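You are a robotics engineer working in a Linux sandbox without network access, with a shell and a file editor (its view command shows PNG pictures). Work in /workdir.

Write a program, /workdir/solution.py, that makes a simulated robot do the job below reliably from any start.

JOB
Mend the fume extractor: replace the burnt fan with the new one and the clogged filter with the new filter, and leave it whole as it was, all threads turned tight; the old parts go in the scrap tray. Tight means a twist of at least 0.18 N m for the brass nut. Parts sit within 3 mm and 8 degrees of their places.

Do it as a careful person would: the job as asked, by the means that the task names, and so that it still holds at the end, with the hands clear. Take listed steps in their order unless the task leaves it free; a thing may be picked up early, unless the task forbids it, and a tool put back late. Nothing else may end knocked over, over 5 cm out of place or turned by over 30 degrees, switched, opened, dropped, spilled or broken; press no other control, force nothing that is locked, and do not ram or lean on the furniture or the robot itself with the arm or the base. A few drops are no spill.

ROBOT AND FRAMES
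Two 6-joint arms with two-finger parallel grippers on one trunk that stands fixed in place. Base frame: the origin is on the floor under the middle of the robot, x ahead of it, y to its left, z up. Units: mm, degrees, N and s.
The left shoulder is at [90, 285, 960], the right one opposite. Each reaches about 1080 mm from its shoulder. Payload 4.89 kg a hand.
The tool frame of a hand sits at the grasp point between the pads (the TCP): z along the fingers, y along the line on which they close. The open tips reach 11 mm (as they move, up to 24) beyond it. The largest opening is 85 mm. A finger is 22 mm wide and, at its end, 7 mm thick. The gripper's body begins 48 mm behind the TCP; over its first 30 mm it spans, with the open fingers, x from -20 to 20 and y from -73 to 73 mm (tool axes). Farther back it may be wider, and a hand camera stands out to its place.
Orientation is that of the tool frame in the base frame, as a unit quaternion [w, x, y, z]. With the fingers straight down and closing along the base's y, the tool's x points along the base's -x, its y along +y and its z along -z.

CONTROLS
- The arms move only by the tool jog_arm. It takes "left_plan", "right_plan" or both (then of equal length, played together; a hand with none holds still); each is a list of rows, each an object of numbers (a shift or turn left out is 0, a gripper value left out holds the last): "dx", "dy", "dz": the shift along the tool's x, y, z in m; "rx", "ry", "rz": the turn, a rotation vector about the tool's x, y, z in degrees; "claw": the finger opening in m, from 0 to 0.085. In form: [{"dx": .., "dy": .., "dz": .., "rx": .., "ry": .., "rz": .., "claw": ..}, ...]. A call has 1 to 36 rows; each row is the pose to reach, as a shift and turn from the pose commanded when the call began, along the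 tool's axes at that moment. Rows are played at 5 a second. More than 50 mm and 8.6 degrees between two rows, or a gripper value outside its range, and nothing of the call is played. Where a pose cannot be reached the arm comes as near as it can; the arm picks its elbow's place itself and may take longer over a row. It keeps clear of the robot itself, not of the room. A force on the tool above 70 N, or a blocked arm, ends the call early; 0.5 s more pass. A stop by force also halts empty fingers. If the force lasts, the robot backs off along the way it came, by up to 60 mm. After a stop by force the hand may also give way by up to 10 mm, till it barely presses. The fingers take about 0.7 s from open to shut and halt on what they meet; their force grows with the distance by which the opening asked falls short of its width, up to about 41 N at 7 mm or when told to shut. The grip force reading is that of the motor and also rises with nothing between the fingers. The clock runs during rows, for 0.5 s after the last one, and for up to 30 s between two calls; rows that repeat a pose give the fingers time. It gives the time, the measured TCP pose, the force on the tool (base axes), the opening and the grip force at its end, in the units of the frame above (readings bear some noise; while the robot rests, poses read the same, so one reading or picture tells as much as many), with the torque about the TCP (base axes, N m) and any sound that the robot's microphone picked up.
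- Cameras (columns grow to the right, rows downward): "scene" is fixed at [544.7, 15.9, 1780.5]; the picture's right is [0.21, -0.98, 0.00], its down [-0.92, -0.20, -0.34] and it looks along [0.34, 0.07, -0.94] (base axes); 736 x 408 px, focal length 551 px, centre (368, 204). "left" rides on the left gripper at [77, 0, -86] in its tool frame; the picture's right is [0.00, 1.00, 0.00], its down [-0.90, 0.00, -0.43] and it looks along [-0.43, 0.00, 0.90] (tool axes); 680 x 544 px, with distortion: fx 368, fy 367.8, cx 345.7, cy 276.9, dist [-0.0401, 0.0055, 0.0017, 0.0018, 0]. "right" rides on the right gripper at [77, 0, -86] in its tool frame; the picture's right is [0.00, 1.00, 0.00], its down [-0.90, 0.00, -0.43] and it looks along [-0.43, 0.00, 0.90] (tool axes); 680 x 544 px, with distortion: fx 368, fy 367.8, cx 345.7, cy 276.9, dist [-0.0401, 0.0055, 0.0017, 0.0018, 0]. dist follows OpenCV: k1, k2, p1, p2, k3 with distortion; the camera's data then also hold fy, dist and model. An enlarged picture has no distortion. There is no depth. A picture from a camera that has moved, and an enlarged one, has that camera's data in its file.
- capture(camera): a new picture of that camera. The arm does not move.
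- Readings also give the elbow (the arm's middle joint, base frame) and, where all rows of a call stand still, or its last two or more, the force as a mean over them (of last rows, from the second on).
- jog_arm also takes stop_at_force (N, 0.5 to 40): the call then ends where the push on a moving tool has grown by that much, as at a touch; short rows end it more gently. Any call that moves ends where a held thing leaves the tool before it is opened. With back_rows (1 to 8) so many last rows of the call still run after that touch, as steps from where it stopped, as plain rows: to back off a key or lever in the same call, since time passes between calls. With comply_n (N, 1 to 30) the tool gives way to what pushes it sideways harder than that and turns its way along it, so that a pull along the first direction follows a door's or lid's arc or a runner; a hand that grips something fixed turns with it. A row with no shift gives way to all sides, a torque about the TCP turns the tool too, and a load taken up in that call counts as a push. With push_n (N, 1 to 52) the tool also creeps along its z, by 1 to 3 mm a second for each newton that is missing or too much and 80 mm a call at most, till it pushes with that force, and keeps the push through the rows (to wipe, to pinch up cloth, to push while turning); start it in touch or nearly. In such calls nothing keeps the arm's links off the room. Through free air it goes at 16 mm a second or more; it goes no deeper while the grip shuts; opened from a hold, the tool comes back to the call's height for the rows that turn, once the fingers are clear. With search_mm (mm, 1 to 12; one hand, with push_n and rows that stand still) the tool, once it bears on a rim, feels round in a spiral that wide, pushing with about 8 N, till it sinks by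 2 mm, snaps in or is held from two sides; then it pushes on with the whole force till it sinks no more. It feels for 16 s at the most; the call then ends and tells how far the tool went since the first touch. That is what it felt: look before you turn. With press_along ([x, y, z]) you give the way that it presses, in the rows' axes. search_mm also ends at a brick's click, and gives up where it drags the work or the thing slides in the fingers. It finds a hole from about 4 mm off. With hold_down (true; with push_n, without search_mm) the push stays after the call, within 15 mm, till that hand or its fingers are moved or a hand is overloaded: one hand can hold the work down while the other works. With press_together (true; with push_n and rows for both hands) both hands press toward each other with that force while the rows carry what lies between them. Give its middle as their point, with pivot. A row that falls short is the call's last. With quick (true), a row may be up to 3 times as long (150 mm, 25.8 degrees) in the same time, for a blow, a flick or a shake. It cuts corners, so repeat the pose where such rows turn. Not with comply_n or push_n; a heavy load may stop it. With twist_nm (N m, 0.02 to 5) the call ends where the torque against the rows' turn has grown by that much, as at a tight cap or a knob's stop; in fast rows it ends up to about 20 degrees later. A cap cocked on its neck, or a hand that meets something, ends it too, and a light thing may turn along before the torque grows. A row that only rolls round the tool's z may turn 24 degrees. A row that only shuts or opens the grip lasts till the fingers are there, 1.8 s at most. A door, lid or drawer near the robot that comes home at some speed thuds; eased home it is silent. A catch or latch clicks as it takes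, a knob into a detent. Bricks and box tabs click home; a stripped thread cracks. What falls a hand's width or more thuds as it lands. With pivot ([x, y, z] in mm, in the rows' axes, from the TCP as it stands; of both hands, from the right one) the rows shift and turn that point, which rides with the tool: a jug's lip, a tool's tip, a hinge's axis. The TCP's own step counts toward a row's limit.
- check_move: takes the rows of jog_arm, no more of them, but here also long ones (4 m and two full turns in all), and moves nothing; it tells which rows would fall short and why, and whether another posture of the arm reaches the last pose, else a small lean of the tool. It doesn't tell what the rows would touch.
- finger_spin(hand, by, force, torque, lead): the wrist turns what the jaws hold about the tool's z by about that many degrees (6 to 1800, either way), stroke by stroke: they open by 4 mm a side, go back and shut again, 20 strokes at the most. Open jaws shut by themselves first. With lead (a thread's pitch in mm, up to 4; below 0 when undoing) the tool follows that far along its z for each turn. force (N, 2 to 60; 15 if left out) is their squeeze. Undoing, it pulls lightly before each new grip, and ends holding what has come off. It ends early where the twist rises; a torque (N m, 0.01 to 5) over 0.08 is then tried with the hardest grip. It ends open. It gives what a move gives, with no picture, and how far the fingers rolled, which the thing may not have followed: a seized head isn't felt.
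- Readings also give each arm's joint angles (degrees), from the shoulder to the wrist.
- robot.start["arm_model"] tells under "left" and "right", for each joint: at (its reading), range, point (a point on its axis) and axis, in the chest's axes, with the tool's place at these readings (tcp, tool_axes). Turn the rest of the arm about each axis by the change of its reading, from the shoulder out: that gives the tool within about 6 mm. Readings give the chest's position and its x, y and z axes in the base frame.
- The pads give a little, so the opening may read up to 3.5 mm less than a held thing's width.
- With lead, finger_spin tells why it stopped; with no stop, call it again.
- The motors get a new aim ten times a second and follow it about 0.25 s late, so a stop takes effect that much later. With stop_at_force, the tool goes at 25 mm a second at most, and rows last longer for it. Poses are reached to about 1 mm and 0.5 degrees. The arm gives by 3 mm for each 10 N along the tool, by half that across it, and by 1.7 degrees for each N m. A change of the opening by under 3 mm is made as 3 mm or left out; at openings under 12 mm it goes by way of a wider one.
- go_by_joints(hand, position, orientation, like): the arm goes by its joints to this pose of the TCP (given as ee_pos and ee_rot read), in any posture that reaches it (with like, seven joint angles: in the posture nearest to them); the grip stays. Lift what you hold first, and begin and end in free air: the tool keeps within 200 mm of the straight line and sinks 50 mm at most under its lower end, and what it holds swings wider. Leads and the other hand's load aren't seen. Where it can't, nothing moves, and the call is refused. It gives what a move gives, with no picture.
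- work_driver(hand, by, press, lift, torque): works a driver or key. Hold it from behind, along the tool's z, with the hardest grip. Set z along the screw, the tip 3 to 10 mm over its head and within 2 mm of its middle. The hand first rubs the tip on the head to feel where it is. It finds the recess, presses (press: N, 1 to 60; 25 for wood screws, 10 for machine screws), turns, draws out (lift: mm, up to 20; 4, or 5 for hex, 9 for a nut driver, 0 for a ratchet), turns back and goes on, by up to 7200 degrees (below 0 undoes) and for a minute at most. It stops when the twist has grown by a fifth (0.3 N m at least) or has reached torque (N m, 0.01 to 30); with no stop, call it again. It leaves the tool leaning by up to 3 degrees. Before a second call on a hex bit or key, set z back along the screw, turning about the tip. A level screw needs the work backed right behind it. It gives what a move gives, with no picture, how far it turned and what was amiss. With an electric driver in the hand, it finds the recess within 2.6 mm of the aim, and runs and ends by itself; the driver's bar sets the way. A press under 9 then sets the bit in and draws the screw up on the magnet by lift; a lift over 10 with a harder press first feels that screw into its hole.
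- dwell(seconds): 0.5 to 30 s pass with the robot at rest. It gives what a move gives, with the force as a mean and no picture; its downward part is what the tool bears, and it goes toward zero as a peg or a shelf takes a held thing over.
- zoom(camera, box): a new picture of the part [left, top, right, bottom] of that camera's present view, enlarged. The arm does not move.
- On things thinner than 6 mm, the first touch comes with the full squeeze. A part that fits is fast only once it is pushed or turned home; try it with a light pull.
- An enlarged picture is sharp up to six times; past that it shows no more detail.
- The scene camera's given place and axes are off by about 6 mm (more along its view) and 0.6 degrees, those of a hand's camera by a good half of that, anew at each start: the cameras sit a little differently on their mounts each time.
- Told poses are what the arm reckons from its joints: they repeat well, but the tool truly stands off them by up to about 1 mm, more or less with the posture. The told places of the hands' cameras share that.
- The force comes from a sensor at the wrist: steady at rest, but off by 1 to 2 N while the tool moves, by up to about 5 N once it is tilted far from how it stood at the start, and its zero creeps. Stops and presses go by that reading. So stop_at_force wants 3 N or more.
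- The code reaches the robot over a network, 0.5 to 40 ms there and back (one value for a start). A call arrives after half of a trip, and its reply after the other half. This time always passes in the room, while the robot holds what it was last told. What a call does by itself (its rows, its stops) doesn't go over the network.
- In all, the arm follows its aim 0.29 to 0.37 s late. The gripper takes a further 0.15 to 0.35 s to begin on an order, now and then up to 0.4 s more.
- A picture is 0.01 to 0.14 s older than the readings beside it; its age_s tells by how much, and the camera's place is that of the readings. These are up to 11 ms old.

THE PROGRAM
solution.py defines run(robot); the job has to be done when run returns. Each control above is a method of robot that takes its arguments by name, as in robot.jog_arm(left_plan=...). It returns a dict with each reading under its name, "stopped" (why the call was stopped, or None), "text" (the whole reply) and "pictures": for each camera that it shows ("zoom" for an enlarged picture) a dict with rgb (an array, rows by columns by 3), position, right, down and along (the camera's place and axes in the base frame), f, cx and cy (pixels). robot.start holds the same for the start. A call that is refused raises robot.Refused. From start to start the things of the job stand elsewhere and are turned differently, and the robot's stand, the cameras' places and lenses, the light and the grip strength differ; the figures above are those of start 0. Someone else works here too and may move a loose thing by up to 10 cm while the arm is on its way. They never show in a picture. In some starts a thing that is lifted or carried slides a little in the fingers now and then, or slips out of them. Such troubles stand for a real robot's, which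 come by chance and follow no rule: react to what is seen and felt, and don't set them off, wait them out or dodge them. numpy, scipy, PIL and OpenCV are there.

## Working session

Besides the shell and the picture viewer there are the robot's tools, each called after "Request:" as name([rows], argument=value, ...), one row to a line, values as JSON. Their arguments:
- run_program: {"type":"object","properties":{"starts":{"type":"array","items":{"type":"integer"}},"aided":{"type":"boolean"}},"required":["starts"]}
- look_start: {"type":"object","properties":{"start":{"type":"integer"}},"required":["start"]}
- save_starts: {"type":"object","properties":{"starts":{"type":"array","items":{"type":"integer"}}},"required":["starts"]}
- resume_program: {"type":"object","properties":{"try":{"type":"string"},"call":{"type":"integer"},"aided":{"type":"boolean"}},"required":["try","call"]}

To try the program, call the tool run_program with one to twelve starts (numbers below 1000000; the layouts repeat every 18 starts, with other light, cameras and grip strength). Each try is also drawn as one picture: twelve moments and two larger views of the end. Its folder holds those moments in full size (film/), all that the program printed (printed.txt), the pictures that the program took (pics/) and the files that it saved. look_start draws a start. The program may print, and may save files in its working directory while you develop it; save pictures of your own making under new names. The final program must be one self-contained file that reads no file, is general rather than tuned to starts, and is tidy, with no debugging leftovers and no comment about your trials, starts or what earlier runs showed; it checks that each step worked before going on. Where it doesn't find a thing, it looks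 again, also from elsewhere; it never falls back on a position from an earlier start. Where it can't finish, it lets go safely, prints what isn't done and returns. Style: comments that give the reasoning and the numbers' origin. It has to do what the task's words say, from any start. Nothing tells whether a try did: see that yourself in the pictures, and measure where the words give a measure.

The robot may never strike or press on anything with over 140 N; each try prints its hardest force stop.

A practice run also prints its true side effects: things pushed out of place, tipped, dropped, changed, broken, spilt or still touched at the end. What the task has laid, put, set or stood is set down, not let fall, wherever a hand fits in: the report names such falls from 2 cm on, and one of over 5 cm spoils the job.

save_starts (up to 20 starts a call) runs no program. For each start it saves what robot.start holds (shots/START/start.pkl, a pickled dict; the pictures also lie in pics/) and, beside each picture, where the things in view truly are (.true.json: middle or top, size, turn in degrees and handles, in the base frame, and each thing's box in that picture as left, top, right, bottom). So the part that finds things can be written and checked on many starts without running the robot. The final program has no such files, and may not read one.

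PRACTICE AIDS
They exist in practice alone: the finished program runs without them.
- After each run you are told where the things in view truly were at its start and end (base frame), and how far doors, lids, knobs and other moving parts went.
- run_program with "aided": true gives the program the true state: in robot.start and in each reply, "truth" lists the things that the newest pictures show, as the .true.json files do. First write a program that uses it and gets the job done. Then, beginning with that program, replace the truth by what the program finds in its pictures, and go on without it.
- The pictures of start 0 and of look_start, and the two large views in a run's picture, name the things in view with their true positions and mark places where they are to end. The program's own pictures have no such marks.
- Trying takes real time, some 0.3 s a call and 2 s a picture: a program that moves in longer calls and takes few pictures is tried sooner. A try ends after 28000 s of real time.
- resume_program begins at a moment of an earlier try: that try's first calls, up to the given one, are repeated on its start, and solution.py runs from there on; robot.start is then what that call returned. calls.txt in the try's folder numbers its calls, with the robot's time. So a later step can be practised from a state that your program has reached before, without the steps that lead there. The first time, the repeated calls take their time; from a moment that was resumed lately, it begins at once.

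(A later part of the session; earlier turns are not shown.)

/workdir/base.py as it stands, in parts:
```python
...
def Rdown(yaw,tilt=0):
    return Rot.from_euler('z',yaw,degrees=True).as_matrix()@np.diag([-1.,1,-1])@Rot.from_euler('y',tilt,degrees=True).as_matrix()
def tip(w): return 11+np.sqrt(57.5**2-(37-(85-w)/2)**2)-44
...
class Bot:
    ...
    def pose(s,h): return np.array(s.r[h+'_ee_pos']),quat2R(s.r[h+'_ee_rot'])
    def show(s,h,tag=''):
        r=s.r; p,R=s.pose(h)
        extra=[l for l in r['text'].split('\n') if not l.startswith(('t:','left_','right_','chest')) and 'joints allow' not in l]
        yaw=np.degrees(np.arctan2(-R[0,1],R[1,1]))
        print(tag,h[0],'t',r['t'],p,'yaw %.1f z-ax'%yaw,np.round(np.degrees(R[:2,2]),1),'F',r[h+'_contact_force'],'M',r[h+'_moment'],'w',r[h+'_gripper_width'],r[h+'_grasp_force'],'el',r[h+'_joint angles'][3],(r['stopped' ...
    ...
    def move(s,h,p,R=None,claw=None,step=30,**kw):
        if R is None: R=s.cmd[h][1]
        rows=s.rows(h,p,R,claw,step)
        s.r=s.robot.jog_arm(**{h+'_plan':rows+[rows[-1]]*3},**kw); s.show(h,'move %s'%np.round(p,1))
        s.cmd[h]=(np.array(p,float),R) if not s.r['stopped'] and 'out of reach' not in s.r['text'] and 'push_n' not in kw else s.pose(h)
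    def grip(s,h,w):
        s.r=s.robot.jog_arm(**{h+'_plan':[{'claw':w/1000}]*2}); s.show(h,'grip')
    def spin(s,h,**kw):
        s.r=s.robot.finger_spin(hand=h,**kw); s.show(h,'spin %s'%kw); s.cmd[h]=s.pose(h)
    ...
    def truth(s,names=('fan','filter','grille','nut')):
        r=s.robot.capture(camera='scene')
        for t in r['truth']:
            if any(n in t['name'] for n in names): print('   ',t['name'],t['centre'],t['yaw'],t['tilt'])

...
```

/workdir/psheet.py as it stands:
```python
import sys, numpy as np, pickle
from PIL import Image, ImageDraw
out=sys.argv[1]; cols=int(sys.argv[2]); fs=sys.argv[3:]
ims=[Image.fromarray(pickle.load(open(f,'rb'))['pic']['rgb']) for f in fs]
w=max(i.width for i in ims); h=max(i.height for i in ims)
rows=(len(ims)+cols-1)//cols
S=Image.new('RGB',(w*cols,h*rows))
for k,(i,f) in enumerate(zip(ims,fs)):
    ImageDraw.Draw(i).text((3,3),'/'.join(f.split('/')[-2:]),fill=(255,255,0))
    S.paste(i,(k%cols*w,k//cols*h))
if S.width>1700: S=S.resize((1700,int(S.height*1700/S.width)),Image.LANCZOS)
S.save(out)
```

View /workdir/view/a.png

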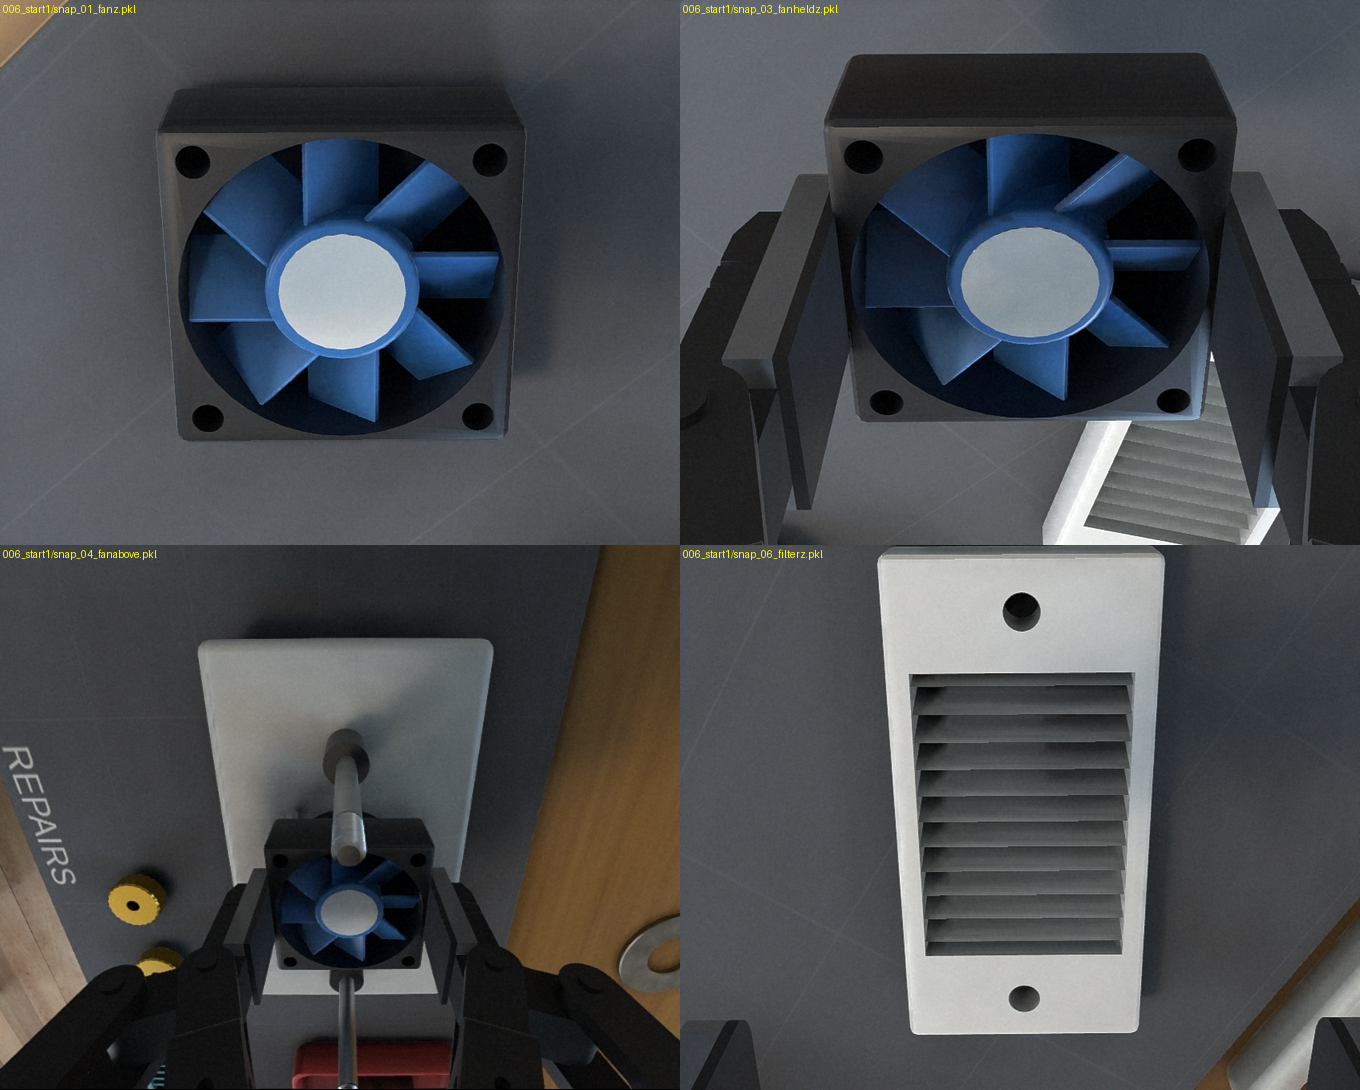

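```bash
cd /workdir
cat base.py - > solution.py <<'EOF'
def run(robot):
    b=Bot(robot)
    h='right'
    b.move(h,[817,-95,884],step=2,stop_at_force=10)
    b.truth(('nut',))
    b.grip(h,36)
    b.truth(('nut',))
    b.move(h,[817,-95,891],step=2,stop_at_force=10)
    for i in range(6):
        b.spin(h,by=1800,force=15,lead=1.0,torque=0.3)
        b.truth(('nut','case'))
        if b.r['stopped']: break
    print(b.r['text'][-300:])
    p,R=b.pose(h)
    b.move(h,[817,-95,886],Rdown(0))
    b.grip(h,0)
    def twist(deg,n,**kw):
        b.r=robot.jog_arm(right_plan=[{'rz':deg*k/n} for k in range(1,n+1)]+[{'rz':deg}]*3,**kw); b.show(h,'twist %s'%deg)
    for i in range(8): twist(1,2)
    b.truth(('nut','case'))
    for i in range(16): twist(-1,2)
    b.truth(('nut','case'))
    for i in range(8): twist(-3,2)
    b.truth(('nut','case'))
    twist(60,30,twist_nm=0.3)
    b.truth(('nut','case'))
EOF
```

```text
(no output)
```

Request:
resume_program(try="006_start1", call=172, aided=true)

```text
start 1: the program ran to its end; ended at 933 s after 50 calls; force stops 0; side effects: fx nut1 is still touched; picture: runs/007_start1/film.png
truly, at the start (base frame, mm): new fan middle [706.0, 200.0, 772.0], turned -132.0 degrees; fan duct middle [817.0, -50.0, 825.0], turned -90.0 degrees; new filter middle [827.0, 155.0, 770.0], turned 122.0 degrees; intake grille middle [817.0, -50.0, 853.0], turned -90.0 degrees; brass nut middle [817.0, -5.0, 866.0], turned -90.0 degrees; brass nut middle [817.0, -95.0, 866.0], turned -90.0 degrees; burnt fan middle [817.0, -50.0, 808.0], turned -90.0 degrees; clogged filter middle [817.0, -50.0, 840.0], turned -90.0 degrees; scrap top [837.0, -320.0, 766.0], turned -90.0 degrees
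truly, at the end (base frame, mm): new fan middle [817.0, -50.0, 808.0], turned 180.0 degrees; fan duct middle [817.0, -49.0, 825.0], turned -90.0 degrees; new filter middle [817.0, -51.0, 840.0], turned 90.0 degrees; intake grille middle [817.0, -51.0, 853.0], turned -90.0 degrees; brass nut middle [817.0, -95.0, 866.0], turned -117.0 degrees; brass nut middle [710.0, -139.0, 769.0], turned -91.0 degrees; burnt fan middle [837.0, -260.0, 776.0], turned -90.0 degrees; clogged filter middle [837.0, -360.0, 774.0], turned -90.0 degrees; scrap top [837.0, -320.0, 766.0], turned -90.0 degrees; extractor case middle [817.0, -50.0, 816.0], turned -90.0 degrees; project board middle [782.0, -50.0, 756.0], turned -90.0 degrees; scrap tray middle [837.0, -320.0, 774.0], turned -90.0 degrees; large steel washer middle [1028.0, -152.0, 752.0], turned -90.0 degrees; rechargeable battery middle [937.0, 129.0, 778.0], turned 95.0 degrees; rechargeable battery middle [973.0, 129.0, 778.0], turned -16.0 degrees; rechargeable battery middle [937.0, 165.0, 778.0], turned 58.0 degrees
truly, parts that move: blue press top turns from 0 (shut) to 20 (open) degrees: 0 at the start, 0 to 0 on the way, 0 at the end
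6.9 -95.2 885.7] yaw 3.0 z-ax [-0.2 -0.3] F [-2.3, -2.6, 0.3] M [0.05, 0.09, 0.09] w 25.5 43.0 el 52.3  []
twist -1 r t 907.9 [816.7 -95.2 885.7] yaw 3.9 z-ax [ 0.2 -0.2] F [2.5, -1.9, -0.2] M [-0.07, -0.07, 0.06] w 25.5 42.5 el 52.9  []
twist -1 r t 909.6 [817.  -95.3 885.7] yaw 5.0 z-ax [-0.2 -0.1] F [-1.6, -2.3, 0.2] M [-0.23, 0.11, 0.0] w 25.2 42.7 el 52.2  []
twist -1 r t 911.4 [816.8 -95.2 885.6] yaw 6.0 z-ax [-0.2 -0.2] F [1.0, -2.5, 0.3] M [-0.23, -0.06, -0.02] w 25.2 43.1 el 52.4  []
twist -1 r t 913.1 [816.7 -95.2 885.6] yaw 6.9 z-ax [-0.2 -0.2] F [0.6, -0.4, 0.4] M [0.26, 0.09, -0.04] w 25.2 42.4 el 52.5  []
twist -1 r t 914.8 [816.9 -95.2 885.6] yaw 7.8 z-ax [-0.2 -0.4] F [-2.1, -3.1, 1.3] M [0.06, 0.05, -0.15] w 25.2 42.6 el 52.2  []
    brass nut [817.0, -95.0, 866.0] -127.0 0
    brass nut [710.0, -139.0, 769.0] -91.0 0
    extractor case [817.0, -50.0, 816.0] -90.0 0
twist -3 r t 916.5 [816.7 -95.2 885.6] yaw 10.4 z-ax [ 0.  -0.2] F [0.2, -0.6, 0.2] M [0.19, 0.08, -0.18] w 25.2 43.1 el 52.7  []
twist -3 r t 918.2 [816.9 -95.2 885.6] yaw 13.6 z-ax [ 0.  -0.2] F [3.1, -1.3, 0.1] M [0.13, 0.15, -0.23] w 25.2 43.3 el 52.6  []
twist -3 r t 919.9 [816.8 -95.1 885.6] yaw 16.8 z-ax [ 0.1 -0.3] F [3.2, -2.4, -0.1] M [0.03, 0.05, -0.21] w 25.2 42.8 el 52.8  []
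twist -3 r t 921.6 [816.8 -95.1 885.6] yaw 19.8 z-ax [ 0.1 -0.3] F [3.4, -2.5, 0.2] M [0.0, 0.08, -0.21] w 25.2 42.9 el 52.7  []
twist -3 r t 923.4 [816.8 -95.2 885.6] yaw 22.6 z-ax [ 0.  -0.2] F [-1.3, 0.6, 0.1] M [-0.16, -0.08, -0.1] w 25.2 43.0 el 52.6  []
twist -3 r t 925.1 [816.8 -95.2 885.6] yaw 25.8 z-ax [-0.1 -0.1] F [-0.2, 0.4, 0.7] M [0.15, 0.14, -0.14] w 25.2 43.4 el 52.6  []
twist -3 r t 926.8 [816.8 -95.2 885.6] yaw 28.7 z-ax [-0.1 -0.1] F [-0.2, -0.2, 0.0] M [0.19, 0.12, -0.13] w 25.2 42.7 el 52.7  []
twist -3 r t 928.5 [816.8 -95.2 885.6] yaw 32.0 z-ax [ 0.  -0.1] F [-1.3, 0.7, 0.0] M [-0.14, -0.11, 0.03] w 25.2 42.8 el 52.7  []
    brass nut [817.0, -95.0, 866.0] -106.0 0
    brass nut [710.0, -139.0, 769.0] -91.0 0
    extractor case [817.0, -50.0, 816.0] -90.0 0
twist 60 r t 932.8 [816.9 -95.2 885.6] yaw 16.9 z-ax [-0.1 -0.1] F [0.0, 0.5, 0.3] M [-0.02, -0.01, -0.18] w 25.2 43.1 el 52.7 stopped in row 9 (right hand): the torqu ['stopped in row 9 (right hand): the torque grew by the amount asked; the commanded pose is now the measured one']
    brass nut [817.0, -95.0, 866.0] -117.0 0
    brass nut [710.0, -139.0, 769.0] -91.0 0
    extractor case [817.0, -50.0, 816.0] -90.0 0
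```

```bash
cd /workdir; d=$(ls -d runs/* | tail -1); head -24 $d/printed.txt | grep -v "710.0, -139" | cut -c1-260; grep ^twist $d/printed.txt | sed -E 's/twist (\S+).*yaw (\S+).*M \[.*, (\S+)\] w.*/\1:\2:\3/' | tr '\n' ' '
```

```text
move [817 -95 884] r t 697.9 [817.3 -95.5 891.1] yaw 0.2 z-ax [0.3 0. ] F [0.8, -0.2, 0.9] M [0.0, -0.03, 0.0] w 25.8 42.9 el 52.8 stopped in row 8 (right hand): the force []
    brass nut [817.0, -95.0, 872.0] -92.0 0
grip r t 699.4 [817.4 -95.5 891.2] yaw 0.2 z-ax [0.3 0. ] F [0.0, 0.5, 0.0] M [-0.04, 0.01, 0.01] w 36.4 0.1 el 52.8  []
    brass nut [817.0, -95.0, 872.0] -92.0 0
move [817 -95 891] r t 701.0 [817.3 -95.5 891.1] yaw 0.2 z-ax [0.3 0. ] F [0.1, 0.0, -0.4] M [0.05, 0.01, 0.02] w 36.4 0.0 el 52.8  []
spin {'by': 1800, 'force': 15, 'lead': 1.0, 'torque': 0.3} r t 768.0 [816.6 -95.3 887.7] yaw -139.6 z-ax [ 0.2 -0.9] F [0.3, 0.0, 0.5] M [0.02, 0.05, 0.03] w 38.4 0.0 el 52.4  ['fingers rolled: 1040.0', 'strokes: 7']
    brass nut [817.0, -95.0, 869.0] -52.0 0
    extractor case [817.0, -50.0, 816.0] -90.0 0
spin {'by': 1800, 'force': 15, 'lead': 1.0, 'torque': 0.3} r t 833.3 [816.9 -95.6 884.7] yaw -139.5 z-ax [-0.7 -0.5] F [-0.1, 0.3, 0.5] M [-0.01, -0.02, 0.01] w 38.4 0.0 el 51.8  ['fingers rolled: 900.0', 'strokes: 6']
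    brass nut [817.0, -95.0, 866.0] 128.0 0
    extractor case [817.0, -50.0, 816.0] -90.0 0
spin {'by': 1800, 'force': 15, 'lead': 1.0, 'torque': 0.3} r t 870.1 [817.1 -95.9 883.7] yaw 7.6 z-ax [-0.3 -0.3] F [0.2, 0.5, 0.5] M [-0.05, 0.02, -0.02] w 38.8 0.1 el 52.3 the twist at the wrist rose to the torqu ['fingers rolled: 251.0', 'strokes: 4', 'stop
    brass nut [816.0, -95.0, 866.0] -126.0 0
    extractor case [817.0, -50.0, 816.0] -90.0 0
rce: 0.1
right_joint angles: [13.9, 51.9, 0.0, 52.3, 103.7, 90.1, 6.3]
right_elbow: [383.0, -333.0, 1221.8]
chest position: [-0.0, 0.1, 959.9]
chest axes: [[1.0, 0.0, 0.0], [0.0, 1.0, 0.0], [0.0, 0.0, 1.0]]
1:-0.6:0.27 1:-1.6:0.21 1:-2.6:0.18 1:-3.6:0.25 1:-4.7:0.22 1:-5.4:0.19 1:-6.8:0.24 1:-7.8:0.26 -1:-7.6:-0.09 -1:-6.3:-0.1 -1:-5.4:-0.11 -1:-4.4:-0.09 -1:-3.4:-0.12 -1:-2.3:-0.12 -1:-1.4:-0.04 -1:-0.5:-0.07 -1:0.8:-0.01 -1:2.1:0.01 -1:3.0:0.09 -1:3.9:0.06 -1:5.0:0.0 -1:6.0:-0.02 -1:6.9:-0.04 -1:7.8:-0.15 -3:10.4:-0.18 -3:13.6:-0.23 -3:16.8:-0.21 -3:19.8:-0.21 -3:22.6:-0.1 -3:25.8:-0.14 -3:28.7:-0.13 -3:32.0:0.03 60:16.9:-0.18 
```

```bash
cd /workdir; grep -n finger_spin runs/007_start1/calls.txt | tail -3
cat base.py - > solution.py <<'EOF'
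def run(robot):
    b=Bot(robot)
    h='right'
    def yaw():
        r=robot.capture(camera='scene')
        return [(t['name'][:5],t['centre'],t['yaw']) for t in r['truth'] if (t['name']=='brass nut' and t['centre'][2]>850) or 'case' in t['name']]
    def twist(deg,n,**kw):
        b.r=robot.jog_arm(right_plan=[{'rz':deg*k/n} for k in range(1,n+1)]+[{'rz':deg}],**kw); b.cmd[h]=b.pose(h)
    def mz():
        m=[robot.dwell(seconds=0.5)['right_moment'][2] for i in range(4)]
        return m
    b.move(h,[817,-95,885],Rdown(120))
    b.grip(h,0)
    twist(180,20)
    b.grip(h,36)
    b.move(h,[817,-95,885],Rdown(30))
    b.grip(h,0)
    print('ramp',yaw(),mz())
    for i in range(18):
        twist(6,3); print('ramp',6*(i+1),yaw(),mz(),b.r['right_gripper_width'],b.r['text'].split('\n')[-1][:60] if 'sound' in b.r['text'] else '')
    b.grip(h,36)
    for tq in (0.3,0.45,0.7,1.5):
        b.move(h,[817,-95,885],Rdown(0))
        b.spin(h,by=180,force=15,lead=1.0,torque=tq)
        print('spin',tq,b.r['stopped'],yaw())
EOF
```

```text
178:178 768.0 s finger_spin
180:180 833.3 s finger_spin
182:182 870.1 s finger_spin
```

Request:
resume_program(try="007_start1", call=180, aided=true)

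```text
start 1: the program ran to its end; ended at 963 s after 132 calls; force stops 0; side effects: none; picture: runs/008_start1/film.png
truly, at the start (base frame, mm): new fan middle [706.0, 200.0, 772.0], turned -132.0 degrees; fan duct middle [817.0, -50.0, 825.0], turned -90.0 degrees; new filter middle [827.0, 155.0, 770.0], turned 122.0 degrees; intake grille middle [817.0, -50.0, 853.0], turned -90.0 degrees; brass nut middle [817.0, -5.0, 866.0], turned -90.0 degrees; brass nut middle [817.0, -95.0, 866.0], turned -90.0 degrees; burnt fan middle [817.0, -50.0, 808.0], turned -90.0 degrees; clogged filter middle [817.0, -50.0, 840.0], turned -90.0 degrees; scrap top [837.0, -320.0, 766.0], turned -90.0 degrees
truly, at the end (base frame, mm): new fan middle [806.0, -90.0, 808.0], turned -136.0 degrees; fan duct middle [805.0, -90.0, 825.0], turned -47.0 degrees; new filter middle [806.0, -90.0, 840.0], turned 134.0 degrees; intake grille middle [805.0, -90.0, 853.0], turned -46.0 degrees; brass nut middle [837.0, -123.0, 866.0], turned 106.0 degrees; brass nut middle [711.0, -140.0, 769.0], turned -91.0 degrees; burnt fan middle [838.0, -260.0, 776.0], turned -90.0 degrees; clogged filter middle [838.0, -360.0, 774.0], turned -90.0 degrees; scrap top [838.0, -320.0, 766.0], turned -90.0 degrees; extractor case middle [806.0, -90.0, 816.0], turned -46.0 degrees; project board middle [783.0, -50.0, 756.0], turned -90.0 degrees; scrap tray middle [838.0, -320.0, 774.0], turned -90.0 degrees; large steel washer middle [1028.0, -152.0, 752.0], turned -90.0 degrees; rechargeable battery middle [937.0, 129.0, 778.0], turned 95.0 degrees; rechargeable battery middle [973.0, 129.0, 778.0], turned -16.0 degrees; rechargeable battery middle [937.0, 165.0, 778.0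], turned 58.0 degrees
.5 
ramp 108 [('brass', [820.0, -127.0, 867.0], 121.0), ('extra', [794.0, -89.0, 818.0], -56.0)] [0.05, 0.05, 0.05, 0.05] 25.5 
grip r t 942.7 [ 819.7 -127.5  884.3] yaw -165.3 z-ax [-2.2  3.5] F [0.4, 0.1, -0.4] M [0.04, 0.03, 0.02] w 36.4 0.0 el 54.5  []
move [817 -95 885] r t 948.8 [817.1 -95.1 887.3] yaw -0.2 z-ax [-0.3  0.3] F [-8.2, -0.9, 4.6] M [-0.13, 0.25, -0.2] w 36.4 1.0 el 52.2  []
spin {'by': 180, 'force': 15, 'lead': 1.0, 'torque': 0.3} r t 951.3 [816.9 -95.9 886.7] yaw -0.7 z-ax [-0.3  0.5] F [0.0, 0.4, 0.1] M [-0.04, 0.0, 0.01] w 0.0 34.5 el 52.6 the jaws are shut, and hold nothing ['fingers rolled: 0.0', 'strokes: 0', 'stopped: the jaws are shut, and hold nothing']
spin 0.3 the jaws are shut, and hold nothing [('brass', [837.0, -123.0, 866.0], 106.0), ('extra', [806.0, -90.0, 816.0], -46.0)]
move [817 -95 885] r t 952.8 [817.  -95.8 884.7] yaw 0.3 z-ax [0.1 0.1] F [0.4, 0.6, -0.1] M [-0.07, 0.04, 0.01] w 0.0 34.9 el 53.1  []
spin {'by': 180, 'force': 15, 'lead': 1.0, 'torque': 0.45} r t 955.0 [817.  -95.8 884.7] yaw 0.3 z-ax [0.1 0.1] F [0.6, 0.8, 0.0] M [-0.1, 0.07, 0.01] w 0.0 34.8 el 53.1 the jaws are shut, and hold nothing ['fingers rolled: 0.0', 'strokes: 0', 'stopped: the jaws are shut, and hold nothing']
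spin 0.45 the jaws are shut, and hold nothing [('brass', [837.0, -123.0, 866.0], 106.0), ('extra', [806.0, -90.0, 816.0], -46.0)]
move [817 -95 885] r t 956.6 [816.9 -94.3 884.6] yaw -0.2 z-ax [0.1 0.1] F [0.0, 0.1, 0.0] M [0.0, -0.04, 0.01] w 0.0 34.4 el 52.9  []
spin {'by': 180, 'force': 15, 'lead': 1.0, 'torque': 0.7} r t 958.8 [816.9 -94.3 884.6] yaw -0.2 z-ax [0.1 0.1] F [0.1, 0.5, 0.2] M [-0.06, -0.01, 0.01] w 0.0 34.1 el 52.9 the jaws are shut, and hold nothing ['fingers rolled: 0.0', 'strokes: 0', 'stopped: the jaws are shut, and hold nothing']
spin 0.7 the jaws are shut, and hold nothing [('brass', [837.0, -123.0, 866.0], 106.0), ('extra', [806.0, -90.0, 816.0], -46.0)]
move [817 -95 885] r t 960.3 [817.  -94.3 885.9] yaw -0.2 z-ax [-0.2 -0.3] F [-0.1, 0.2, 0.7] M [-0.03, -0.03, 0.0] w 0.0 34.7 el 52.2  []
spin {'by': 180, 'force': 15, 'lead': 1.0, 'torque': 1.5} r t 962.5 [817.  -94.4 885.9] yaw -0.2 z-ax [-0.2 -0.3] F [-0.3, 0.2, 0.4] M [-0.02, -0.06, 0.0] w 0.0 34.6 el 52.2 the jaws are shut, and hold nothing ['fingers rolled: 0.0', 'strokes: 0', 'stopped: the jaws are shut, and hold nothing']
spin 1.5 the jaws are shut, and hold nothing [('brass', [837.0, -123.0, 866.0], 106.0), ('extra', [806.0, -90.0, 816.0], -46.0)]
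```

```bash
cd /workdir; grep -E "^ramp|^move|^grip" runs/008_start1/printed.txt | head -22 | cut -c1-170
```

```text
move [817 -95 885] r t 834.8 [817.2 -97.  885. ] yaw -161.5 z-ax [-0.2 -0. ] F [0.1, -0.2, 0.0] M [0.04, 0.01, 0.02] w 38.4 0.1 el 52.7  ['right hand out of reach, approa
grip r t 836.5 [816.8 -96.  885.1] yaw -161.5 z-ax [-0.2  0.1] F [-0.3, 3.5, 0.4] M [-0.05, 0.05, 0.05] w 25.5 42.9 el 52.6  []
grip r t 839.2 [816.8 -95.9 885.1] yaw -161.5 z-ax [-0.2  0.1] F [-0.1, 0.2, 0.5] M [0.0, -0.04, 0.02] w 36.0 0.0 el 52.6  []
move [817 -95 885] r t 840.1 [816.8 -97.1 885.2] yaw -161.5 z-ax [-0.2  0.1] F [0.2, 0.5, -0.1] M [-0.03, 0.0, 0.02] w 36.0 0.1 el 52.8  ['right hand out of reach, approa
grip r t 841.6 [816.7 -96.3 885.5] yaw -161.4 z-ax [-0.5  0.5] F [-0.8, 3.4, 0.3] M [0.0, -0.03, 0.01] w 25.2 42.5 el 52.4  []
ramp [('brass', [816.0, -95.0, 866.0], 128.0), ('extra', [817.0, -50.0, 816.0], -90.0)] [0.01, 0.01, 0.02, 0.02]
ramp 6 [('brass', [816.0, -95.0, 866.0], 127.0), ('extra', [817.0, -50.0, 816.0], -90.0)] [0.02, 0.01, 0.03, 0.02] 25.2 
ramp 12 [('brass', [816.0, -97.0, 867.0], 126.0), ('extra', [815.0, -52.0, 816.0], -88.0)] [0.03, 0.03, 0.04, 0.03] 25.2 
ramp 18 [('brass', [816.0, -99.0, 866.0], 126.0), ('extra', [813.0, -54.0, 816.0], -86.0)] [0.04, 0.04, 0.03, 0.03] 25.2 
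ramp 24 [('brass', [816.0, -101.0, 867.0], 125.0), ('extra', [811.0, -56.0, 817.0], -85.0)] [0.04, 0.04, 0.04, 0.04] 25.2 
ramp 30 [('brass', [816.0, -102.0, 867.0], 125.0), ('extra', [810.0, -58.0, 817.0], -83.0)] [0.03, 0.02, 0.03, 0.04] 25.2 
ramp 36 [('brass', [816.0, -105.0, 867.0], 124.0), ('extra', [808.0, -60.0, 817.0], -80.0)] [0.02, 0.03, 0.01, 0.03] 25.2 
ramp 42 [('brass', [817.0, -107.0, 867.0], 124.0), ('extra', [806.0, -63.0, 817.0], -77.0)] [0.02, 0.01, 0.03, 0.04] 25.2 
ramp 48 [('brass', [817.0, -108.0, 867.0], 124.0), ('extra', [805.0, -65.0, 817.0], -76.0)] [0.03, 0.03, 0.03, 0.03] 25.2 
ramp 54 [('brass', [817.0, -110.0, 867.0], 123.0), ('extra', [804.0, -66.0, 817.0], -75.0)] [0.05, 0.04, 0.05, 0.04] 25.2 
ramp 60 [('brass', [817.0, -112.0, 867.0], 123.0), ('extra', [802.0, -69.0, 817.0], -72.0)] [0.05, 0.04, 0.06, 0.04] 25.5 
ramp 66 [('brass', [817.0, -114.0, 867.0], 123.0), ('extra', [801.0, -71.0, 817.0], -70.0)] [0.05, 0.05, 0.05, 0.05] 25.5 
ramp 72 [('brass', [818.0, -116.0, 867.0], 122.0), ('extra', [800.0, -74.0, 818.0], -68.0)] [0.06, 0.05, 0.05, 0.05] 25.5 
ramp 78 [('brass', [818.0, -118.0, 867.0], 122.0), ('extra', [799.0, -76.0, 818.0], -67.0)] [0.04, 0.05, 0.05, 0.05] 25.5 
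ramp 84 [('brass', [818.0, -119.0, 867.0], 122.0), ('extra', [799.0, -77.0, 818.0], -66.0)] [0.05, 0.05, 0.04, 0.05] 25.5 
ramp 90 [('brass', [819.0, -120.0, 867.0], 122.0), ('extra', [798.0, -79.0, 819.0], -64.0)] [0.07, 0.05, 0.06, 0.05] 25.5 
ramp 96 [('brass', [819.0, -123.0, 867.0], 121.0), ('extra', [797.0, -82.0, 818.0], -62.0)] [0.04, 0.04, 0.04, 0.04] 25.5 
```

```bash
cd /workdir
python3 - <<'EOF'
s=open('solution.py').read()
s=s.replace("""    b.move(h,[817,-95,885],Rdown(120))
""","""    b.move(h,[817,-95,885],Rdown(0))
    b.move(h,[817,-95,885],Rdown(120))
""").replace("""    b.move(h,[817,-95,885],Rdown(30))
""","""    b.move(h,[817,-95,885],Rdown(60))
""")
open('solution.py','w').write(s)
EOF
```

```text
(no output)
```

Request:
resume_program(try="007_start1", call=180, aided=true)

```text
start 1: the program ran to its end; ended at 1069 s after 133 calls; force stops 0; side effects: none; picture: runs/009_start1/film.png
truly, at the start (base frame, mm): new fan middle [706.0, 200.0, 772.0], turned -132.0 degrees; fan duct middle [817.0, -50.0, 825.0], turned -90.0 degrees; new filter middle [827.0, 155.0, 770.0], turned 122.0 degrees; intake grille middle [817.0, -50.0, 853.0], turned -90.0 degrees; brass nut middle [817.0, -5.0, 866.0], turned -90.0 degrees; brass nut middle [817.0, -95.0, 866.0], turned -90.0 degrees; burnt fan middle [817.0, -50.0, 808.0], turned -90.0 degrees; clogged filter middle [817.0, -50.0, 840.0], turned -90.0 degrees; scrap top [837.0, -320.0, 766.0], turned -90.0 degrees
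truly, at the end (base frame, mm): new fan middle [803.0, -37.0, 808.0], turned 164.0 degrees; fan duct middle [804.0, -37.0, 825.0], turned -106.0 degrees; new filter middle [803.0, -38.0, 840.0], turned 74.0 degrees; intake grille middle [804.0, -38.0, 853.0], turned -106.0 degrees; brass nut middle [791.0, -81.0, 866.0], turned -150.0 degrees; brass nut middle [710.0, -139.0, 769.0], turned -91.0 degrees; burnt fan middle [837.0, -259.0, 776.0], turned -90.0 degrees; clogged filter middle [837.0, -359.0, 774.0], turned -90.0 degrees; scrap top [837.0, -320.0, 766.0], turned -90.0 degrees; extractor case middle [803.0, -38.0, 816.0], turned -106.0 degrees; project board middle [782.0, -50.0, 756.0], turned -90.0 degrees; scrap tray middle [837.0, -320.0, 774.0], turned -90.0 degrees; large steel washer middle [1028.0, -152.0, 752.0], turned -90.0 degrees; rechargeable battery middle [973.0, 129.0, 778.0], turned -16.0 degrees; rechargeable battery middle [937.0, 165.0, 778.0], turned 58.0 degrees; battery rack middle [955.0, 165.0, 761.0], turned -90.0 degrees
 866.0], -130.0), ('extra', [815.0, -49.0, 816.0], -92.0)] [0.18, 0.15, 0.16, 0.13] 25.5 
ramp 102 [('brass', [813.0, -93.0, 866.0], -131.0), ('extra', [815.0, -48.0, 816.0], -92.0)] [0.18, 0.13, 0.11, 0.08] 25.8 
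ramp 108 [('brass', [813.0, -93.0, 866.0], -130.0), ('extra', [815.0, -48.0, 817.0], -92.0)] [0.11, 0.1, 0.08, 0.04] 25.5 
grip r t 965.9 [815.7 -95.5 883.8] yaw -47.6 z-ax [-0.2  0.2] F [-0.2, 0.5, -0.3] M [-0.07, -0.05, 0.01] w 36.4 0.0 el 53.2  []
move [817 -95 885] r t 968.6 [817.7 -93.1 886.4] yaw -0.5 z-ax [ 0.1 -0. ] F [0.2, 0.7, 0.2] M [-0.07, 0.0, 0.0] w 36.4 0.1 el 52.2  []
spin {'by': 180, 'force': 15, 'lead': 1.0, 'torque': 0.3} r t 981.0 [817.6 -93.5 886.5] yaw -1.0 z-ax [ 0.1 -0. ] F [-0.1, 0.4, 0.1] M [-0.04, -0.03, 0.0] w 38.4 0.1 el 52.3 the twist at the wrist rose to the torqu ['fingers rolled: 0.0', 'strokes: 2', 'stopped: the twist at the wrist rose to the torque asked for']
spin 0.3 the twist at the wrist rose to the torque asked for [('brass', [814.0, -93.0, 866.0], -131.0), ('extra', [815.0, -48.0, 816.0], -92.0)]
move [817 -95 885] r t 982.5 [817.3 -95.1 884.9] yaw -0.0 z-ax [0.1 0. ] F [0.1, 0.1, 0.1] M [0.01, -0.01, 0.0] w 38.4 0.0 el 52.8  []
spin {'by': 180, 'force': 15, 'lead': 1.0, 'torque': 0.45} r t 1017.9 [813.8 -93.6 883.6] yaw 38.0 z-ax [ 0.3 -0. ] F [0.2, 0.3, 0.0] M [-0.02, 0.01, 0.0] w 38.1 0.0 el 53.9  ['fingers rolled: 179.0', 'strokes: 4']
spin 0.45 None [('brass', [814.0, -93.0, 866.0], -133.0), ('extra', [815.0, -48.0, 816.0], -92.0)]
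move [817 -95 885] r t 1020.4 [817.1 -94.9 884.6] yaw -0.2 z-ax [ 0.1 -0.1] F [0.1, 0.1, 0.0] M [0.01, -0.02, -0.01] w 38.1 0.0 el 52.7  []
spin {'by': 180, 'force': 15, 'lead': 1.0, 'torque': 0.7} r t 1040.6 [811.8 -92.4 884. ] yaw 0.6 z-ax [ 0.3 -0.1] F [0.0, 0.5, 0.3] M [-0.05, -0.03, 0.0] w 38.1 0.1 el 54.4  ['fingers rolled: 180.0', 'strokes: 3']
spin 0.7 None [('brass', [811.0, -92.0, 866.0], -136.0), ('extra', [814.0, -47.0, 816.0], -94.0)]
move [817 -95 885] r t 1042.1 [817.  -94.3 884.9] yaw 0.1 z-ax [-0.3 -0.1] F [0.1, 0.7, 0.1] M [-0.06, -0.02, 0.02] w 38.1 0.1 el 52.1  []
spin {'by': 180, 'force': 15, 'lead': 1.0, 'torque': 1.5} r t 1068.7 [809.1 -97.3 884.4] yaw -45.5 z-ax [ 0.6 -0.1] F [-0.1, 0.5, 0.5] M [-0.04, -0.03, 0.01] w 0.0 30.6 el 55.9 the grip shut on nothing ['fingers rolled: 96.0', 'strokes: 2', 'stopped: the grip shut on nothing']
spin 1.5 the grip shut on nothing [('brass', [791.0, -81.0, 866.0], -150.0), ('extra', [803.0, -38.0, 816.0], -106.0)]
```

```bash
cd /workdir; d=$(ls -d runs/* | tail -1); grep -E "^ramp|^spin" $d/printed.txt | sed -E "s/\.0\b//g; s/[][()',]//g" | cut -c1-250
```

```text
ramp brass 816 -95 866 -51 extra 816 -50 816 -90 -0.01 -0.01 -0.01 -0.01
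ramp 6 brass 816 -95 866 -56 extra 816 -50 816 -90 0.02 -0.01 -0.02 -0.02 25.5 
ramp 12 brass 816 -95 866 -62 extra 816 -50 816 -90 0 -0.02 -0.03 -0.03 25.5 
ramp 18 brass 816 -95 866 -68 extra 816 -50 816 -90 0.01 -0.01 -0.03 -0.04 25.5 
ramp 24 brass 816 -95 866 -72 extra 816 -50 816 -91 0.03 0.02 0.01 0.02 25.5 
ramp 30 brass 816 -95 866 -77 extra 816 -50 816 -91 0.02 0.02 -0.01 -0.01 25.2 
ramp 36 brass 816 -95 866 -83 extra 816 -50 816 -91 0.03 0 -0.02 -0.02 25.2 
ramp 42 brass 815 -95 866 -89 extra 816 -50 816 -91 0.04 0.02 0 0 25.2 
ramp 48 brass 815 -95 866 -94 extra 816 -50 816 -91 0.06 0.01 0.02 -0.01 25.2 
ramp 54 brass 815 -95 866 -99 extra 816 -50 816 -91 0.05 0.03 0.02 0 25.2 
ramp 60 brass 815 -95 866 -105 extra 816 -50 816 -91 0.08 0.06 0.05 0.04 25.2 
ramp 66 brass 815 -95 866 -110 extra 816 -50 816 -91 0.07 0.05 0.08 0.05 25.2 
ramp 72 brass 814 -95 866 -115 extra 815 -50 816 -91 0.11 0.09 0.1 0.08 25.2 
ramp 78 brass 814 -95 866 -120 extra 815 -50 816 -91 0.19 0.12 0.12 0.12 25.2 
ramp 84 brass 814 -94 866 -125 extra 815 -49 816 -91 0.25 0.16 0.17 0.12 25.2 
ramp 90 brass 814 -94 866 -128 extra 815 -49 816 -91 0.25 0.16 0.18 0.17 25.5 
ramp 96 brass 813 -94 866 -130 extra 815 -49 816 -92 0.18 0.15 0.16 0.13 25.5 
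ramp 102 brass 813 -93 866 -131 extra 815 -48 816 -92 0.18 0.13 0.11 0.08 25.8 
ramp 108 brass 813 -93 866 -130 extra 815 -48 817 -92 0.11 0.1 0.08 0.04 25.5 
spin {by: 180 force: 15 lead: 1 torque: 0.3} r t 981 817.6 -93.5 886.5 yaw -1 z-ax  0.1 -0.  F -0.1 0.4 0.1 M -0.04 -0.03 0 w 38.4 0.1 el 52.3 the twist at the wrist rose to the torqu fingers rolled: 0 strokes: 2 stopped: the twist at the wrist rose 
spin 0.3 the twist at the wrist rose to the torque asked for brass 814 -93 866 -131 extra 815 -48 816 -92
spin {by: 180 force: 15 lead: 1 torque: 0.45} r t 1017.9 813.8 -93.6 883.6 yaw 38 z-ax  0.3 -0.  F 0.2 0.3 0 M -0.02 0.01 0 w 38.1 0 el 53.9  fingers rolled: 179 strokes: 4
spin 0.45 None brass 814 -93 866 -133 extra 815 -48 816 -92
spin {by: 180 force: 15 lead: 1 torque: 0.7} r t 1040.6 811.8 -92.4 884.  yaw 0.6 z-ax  0.3 -0.1 F 0 0.5 0.3 M -0.05 -0.03 0 w 38.1 0.1 el 54.4  fingers rolled: 180 strokes: 3
spin 0.7 None brass 811 -92 866 -136 extra 814 -47 816 -94
spin {by: 180 force: 15 lead: 1 torque: 1.5} r t 1068.7 809.1 -97.3 884.4 yaw -45.5 z-ax  0.6 -0.1 F -0.1 0.5 0.5 M -0.04 -0.03 0.01 w 0 30.6 el 55.9 the grip shut on nothing fingers rolled: 96 strokes: 2 stopped: the grip shut on nothing
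spin 1.5 the grip shut on nothing brass 791 -81 866 -150 extra 803 -38 816 -106
```

```bash
cd /workdir
cat base.py - > solution.py <<'EOF'
def run(robot):
    b=Bot(robot); b.show=lambda *a: (print('   !',b.r['stopped'],b.r['text'].split('\n')[-1][:80]) if (b.r['stopped'] and 'changed by' not in b.r['stopped']) or 'chest axes' not in b.r['text'].split('\n')[-1] and 'changed by' not in b.r['text'] else None)
    h='left'
    T={t['name']:t for t in robot.start['truth']}
    E=np.array(T['intake grille']['centre'])
    def see(name):
        r=robot.capture(camera=h)
        t=[t for t in r['truth'] if t['name']==name]
        if not t: t=[t for t in robot.capture(camera='scene')['truth'] if t['name']==name]
        return t[0]
    b.move('right',[500,-450,1100])
    for rep in range(3):
      for name,w,sym in (('new fan',50,90),('new filter',56,180)):
        t=T[name]; yaw=(t['yaw']+sym/2)%sym-sym/2; c=np.array(t['centre'])
        b.move(h,[c[0],c[1],900],Rdown(yaw),claw=w+14)
        t2=see(name)
        if np.linalg.norm(np.array(t2['centre'])-c)>3:
            print('MOVED',name,t['centre'],t['yaw'],'->',t2['centre'],t2['yaw'],t2['tilt'],'t',b.r['t'])
            t=t2; yaw=(t['yaw']+sym/2)%sym-sym/2; c=np.array(t['centre']); b.move(h,[c[0],c[1],900],Rdown(yaw))
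        if t['tilt']>5: print('tilted',t); continue
        zg=766+tip(w)
        b.move(h,[c[0],c[1],zg],step=10,stop_at_force=8)
        t2=see(name)
        if np.linalg.norm(np.array(t2['centre'])-c)>3:
            print('MOVED LATE',name,t['centre'],t['yaw'],'->',t2['centre'],t2['yaw'],t2['tilt'],'t',b.r['t']); T[name]=t2; b.move(h,[c[0],c[1],900]); continue
        b.grip(h,0)
        t0=b.r['t']; lost=False
        for k,(x,y,z) in enumerate([(c[0],c[1],905),(E[0]-110,E[1]+30,905),(c[0],c[1],905)]):
            b.move(h,[x,y,z])
            t2=see(name); d=np.array(t2['centre'])-[x,y,z-zg+c[2]]
            if np.linalg.norm(d)>2.2 or t2['tilt']>1 or b.r['left_gripper_width']<w-4:
                print('SLID',rep,k,name,'dt %.1f'%(b.r['t']-t0),'tool d',np.round(b.cmd[h][1].T@d,1),t2['centre'],t['yaw'],t2['yaw'],'tilt',t2['tilt'],'w',b.r['left_gripper_width'])
            if b.r['left_gripper_width']<w-4 or np.linalg.norm(d)>30: lost=True; break
        if not lost: b.move(h,[c[0],c[1],zg-5],step=10,stop_at_force=5)
        gf=b.r['left_grasp_force']
        b.grip(h,w+14)
        p=b.cmd[h][0]; b.move(h,[p[0],p[1],900])
        T[name]=see(name)
    print('grip force',gf,'t',b.r['t'])
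EOF
```

```text
(no output)
```

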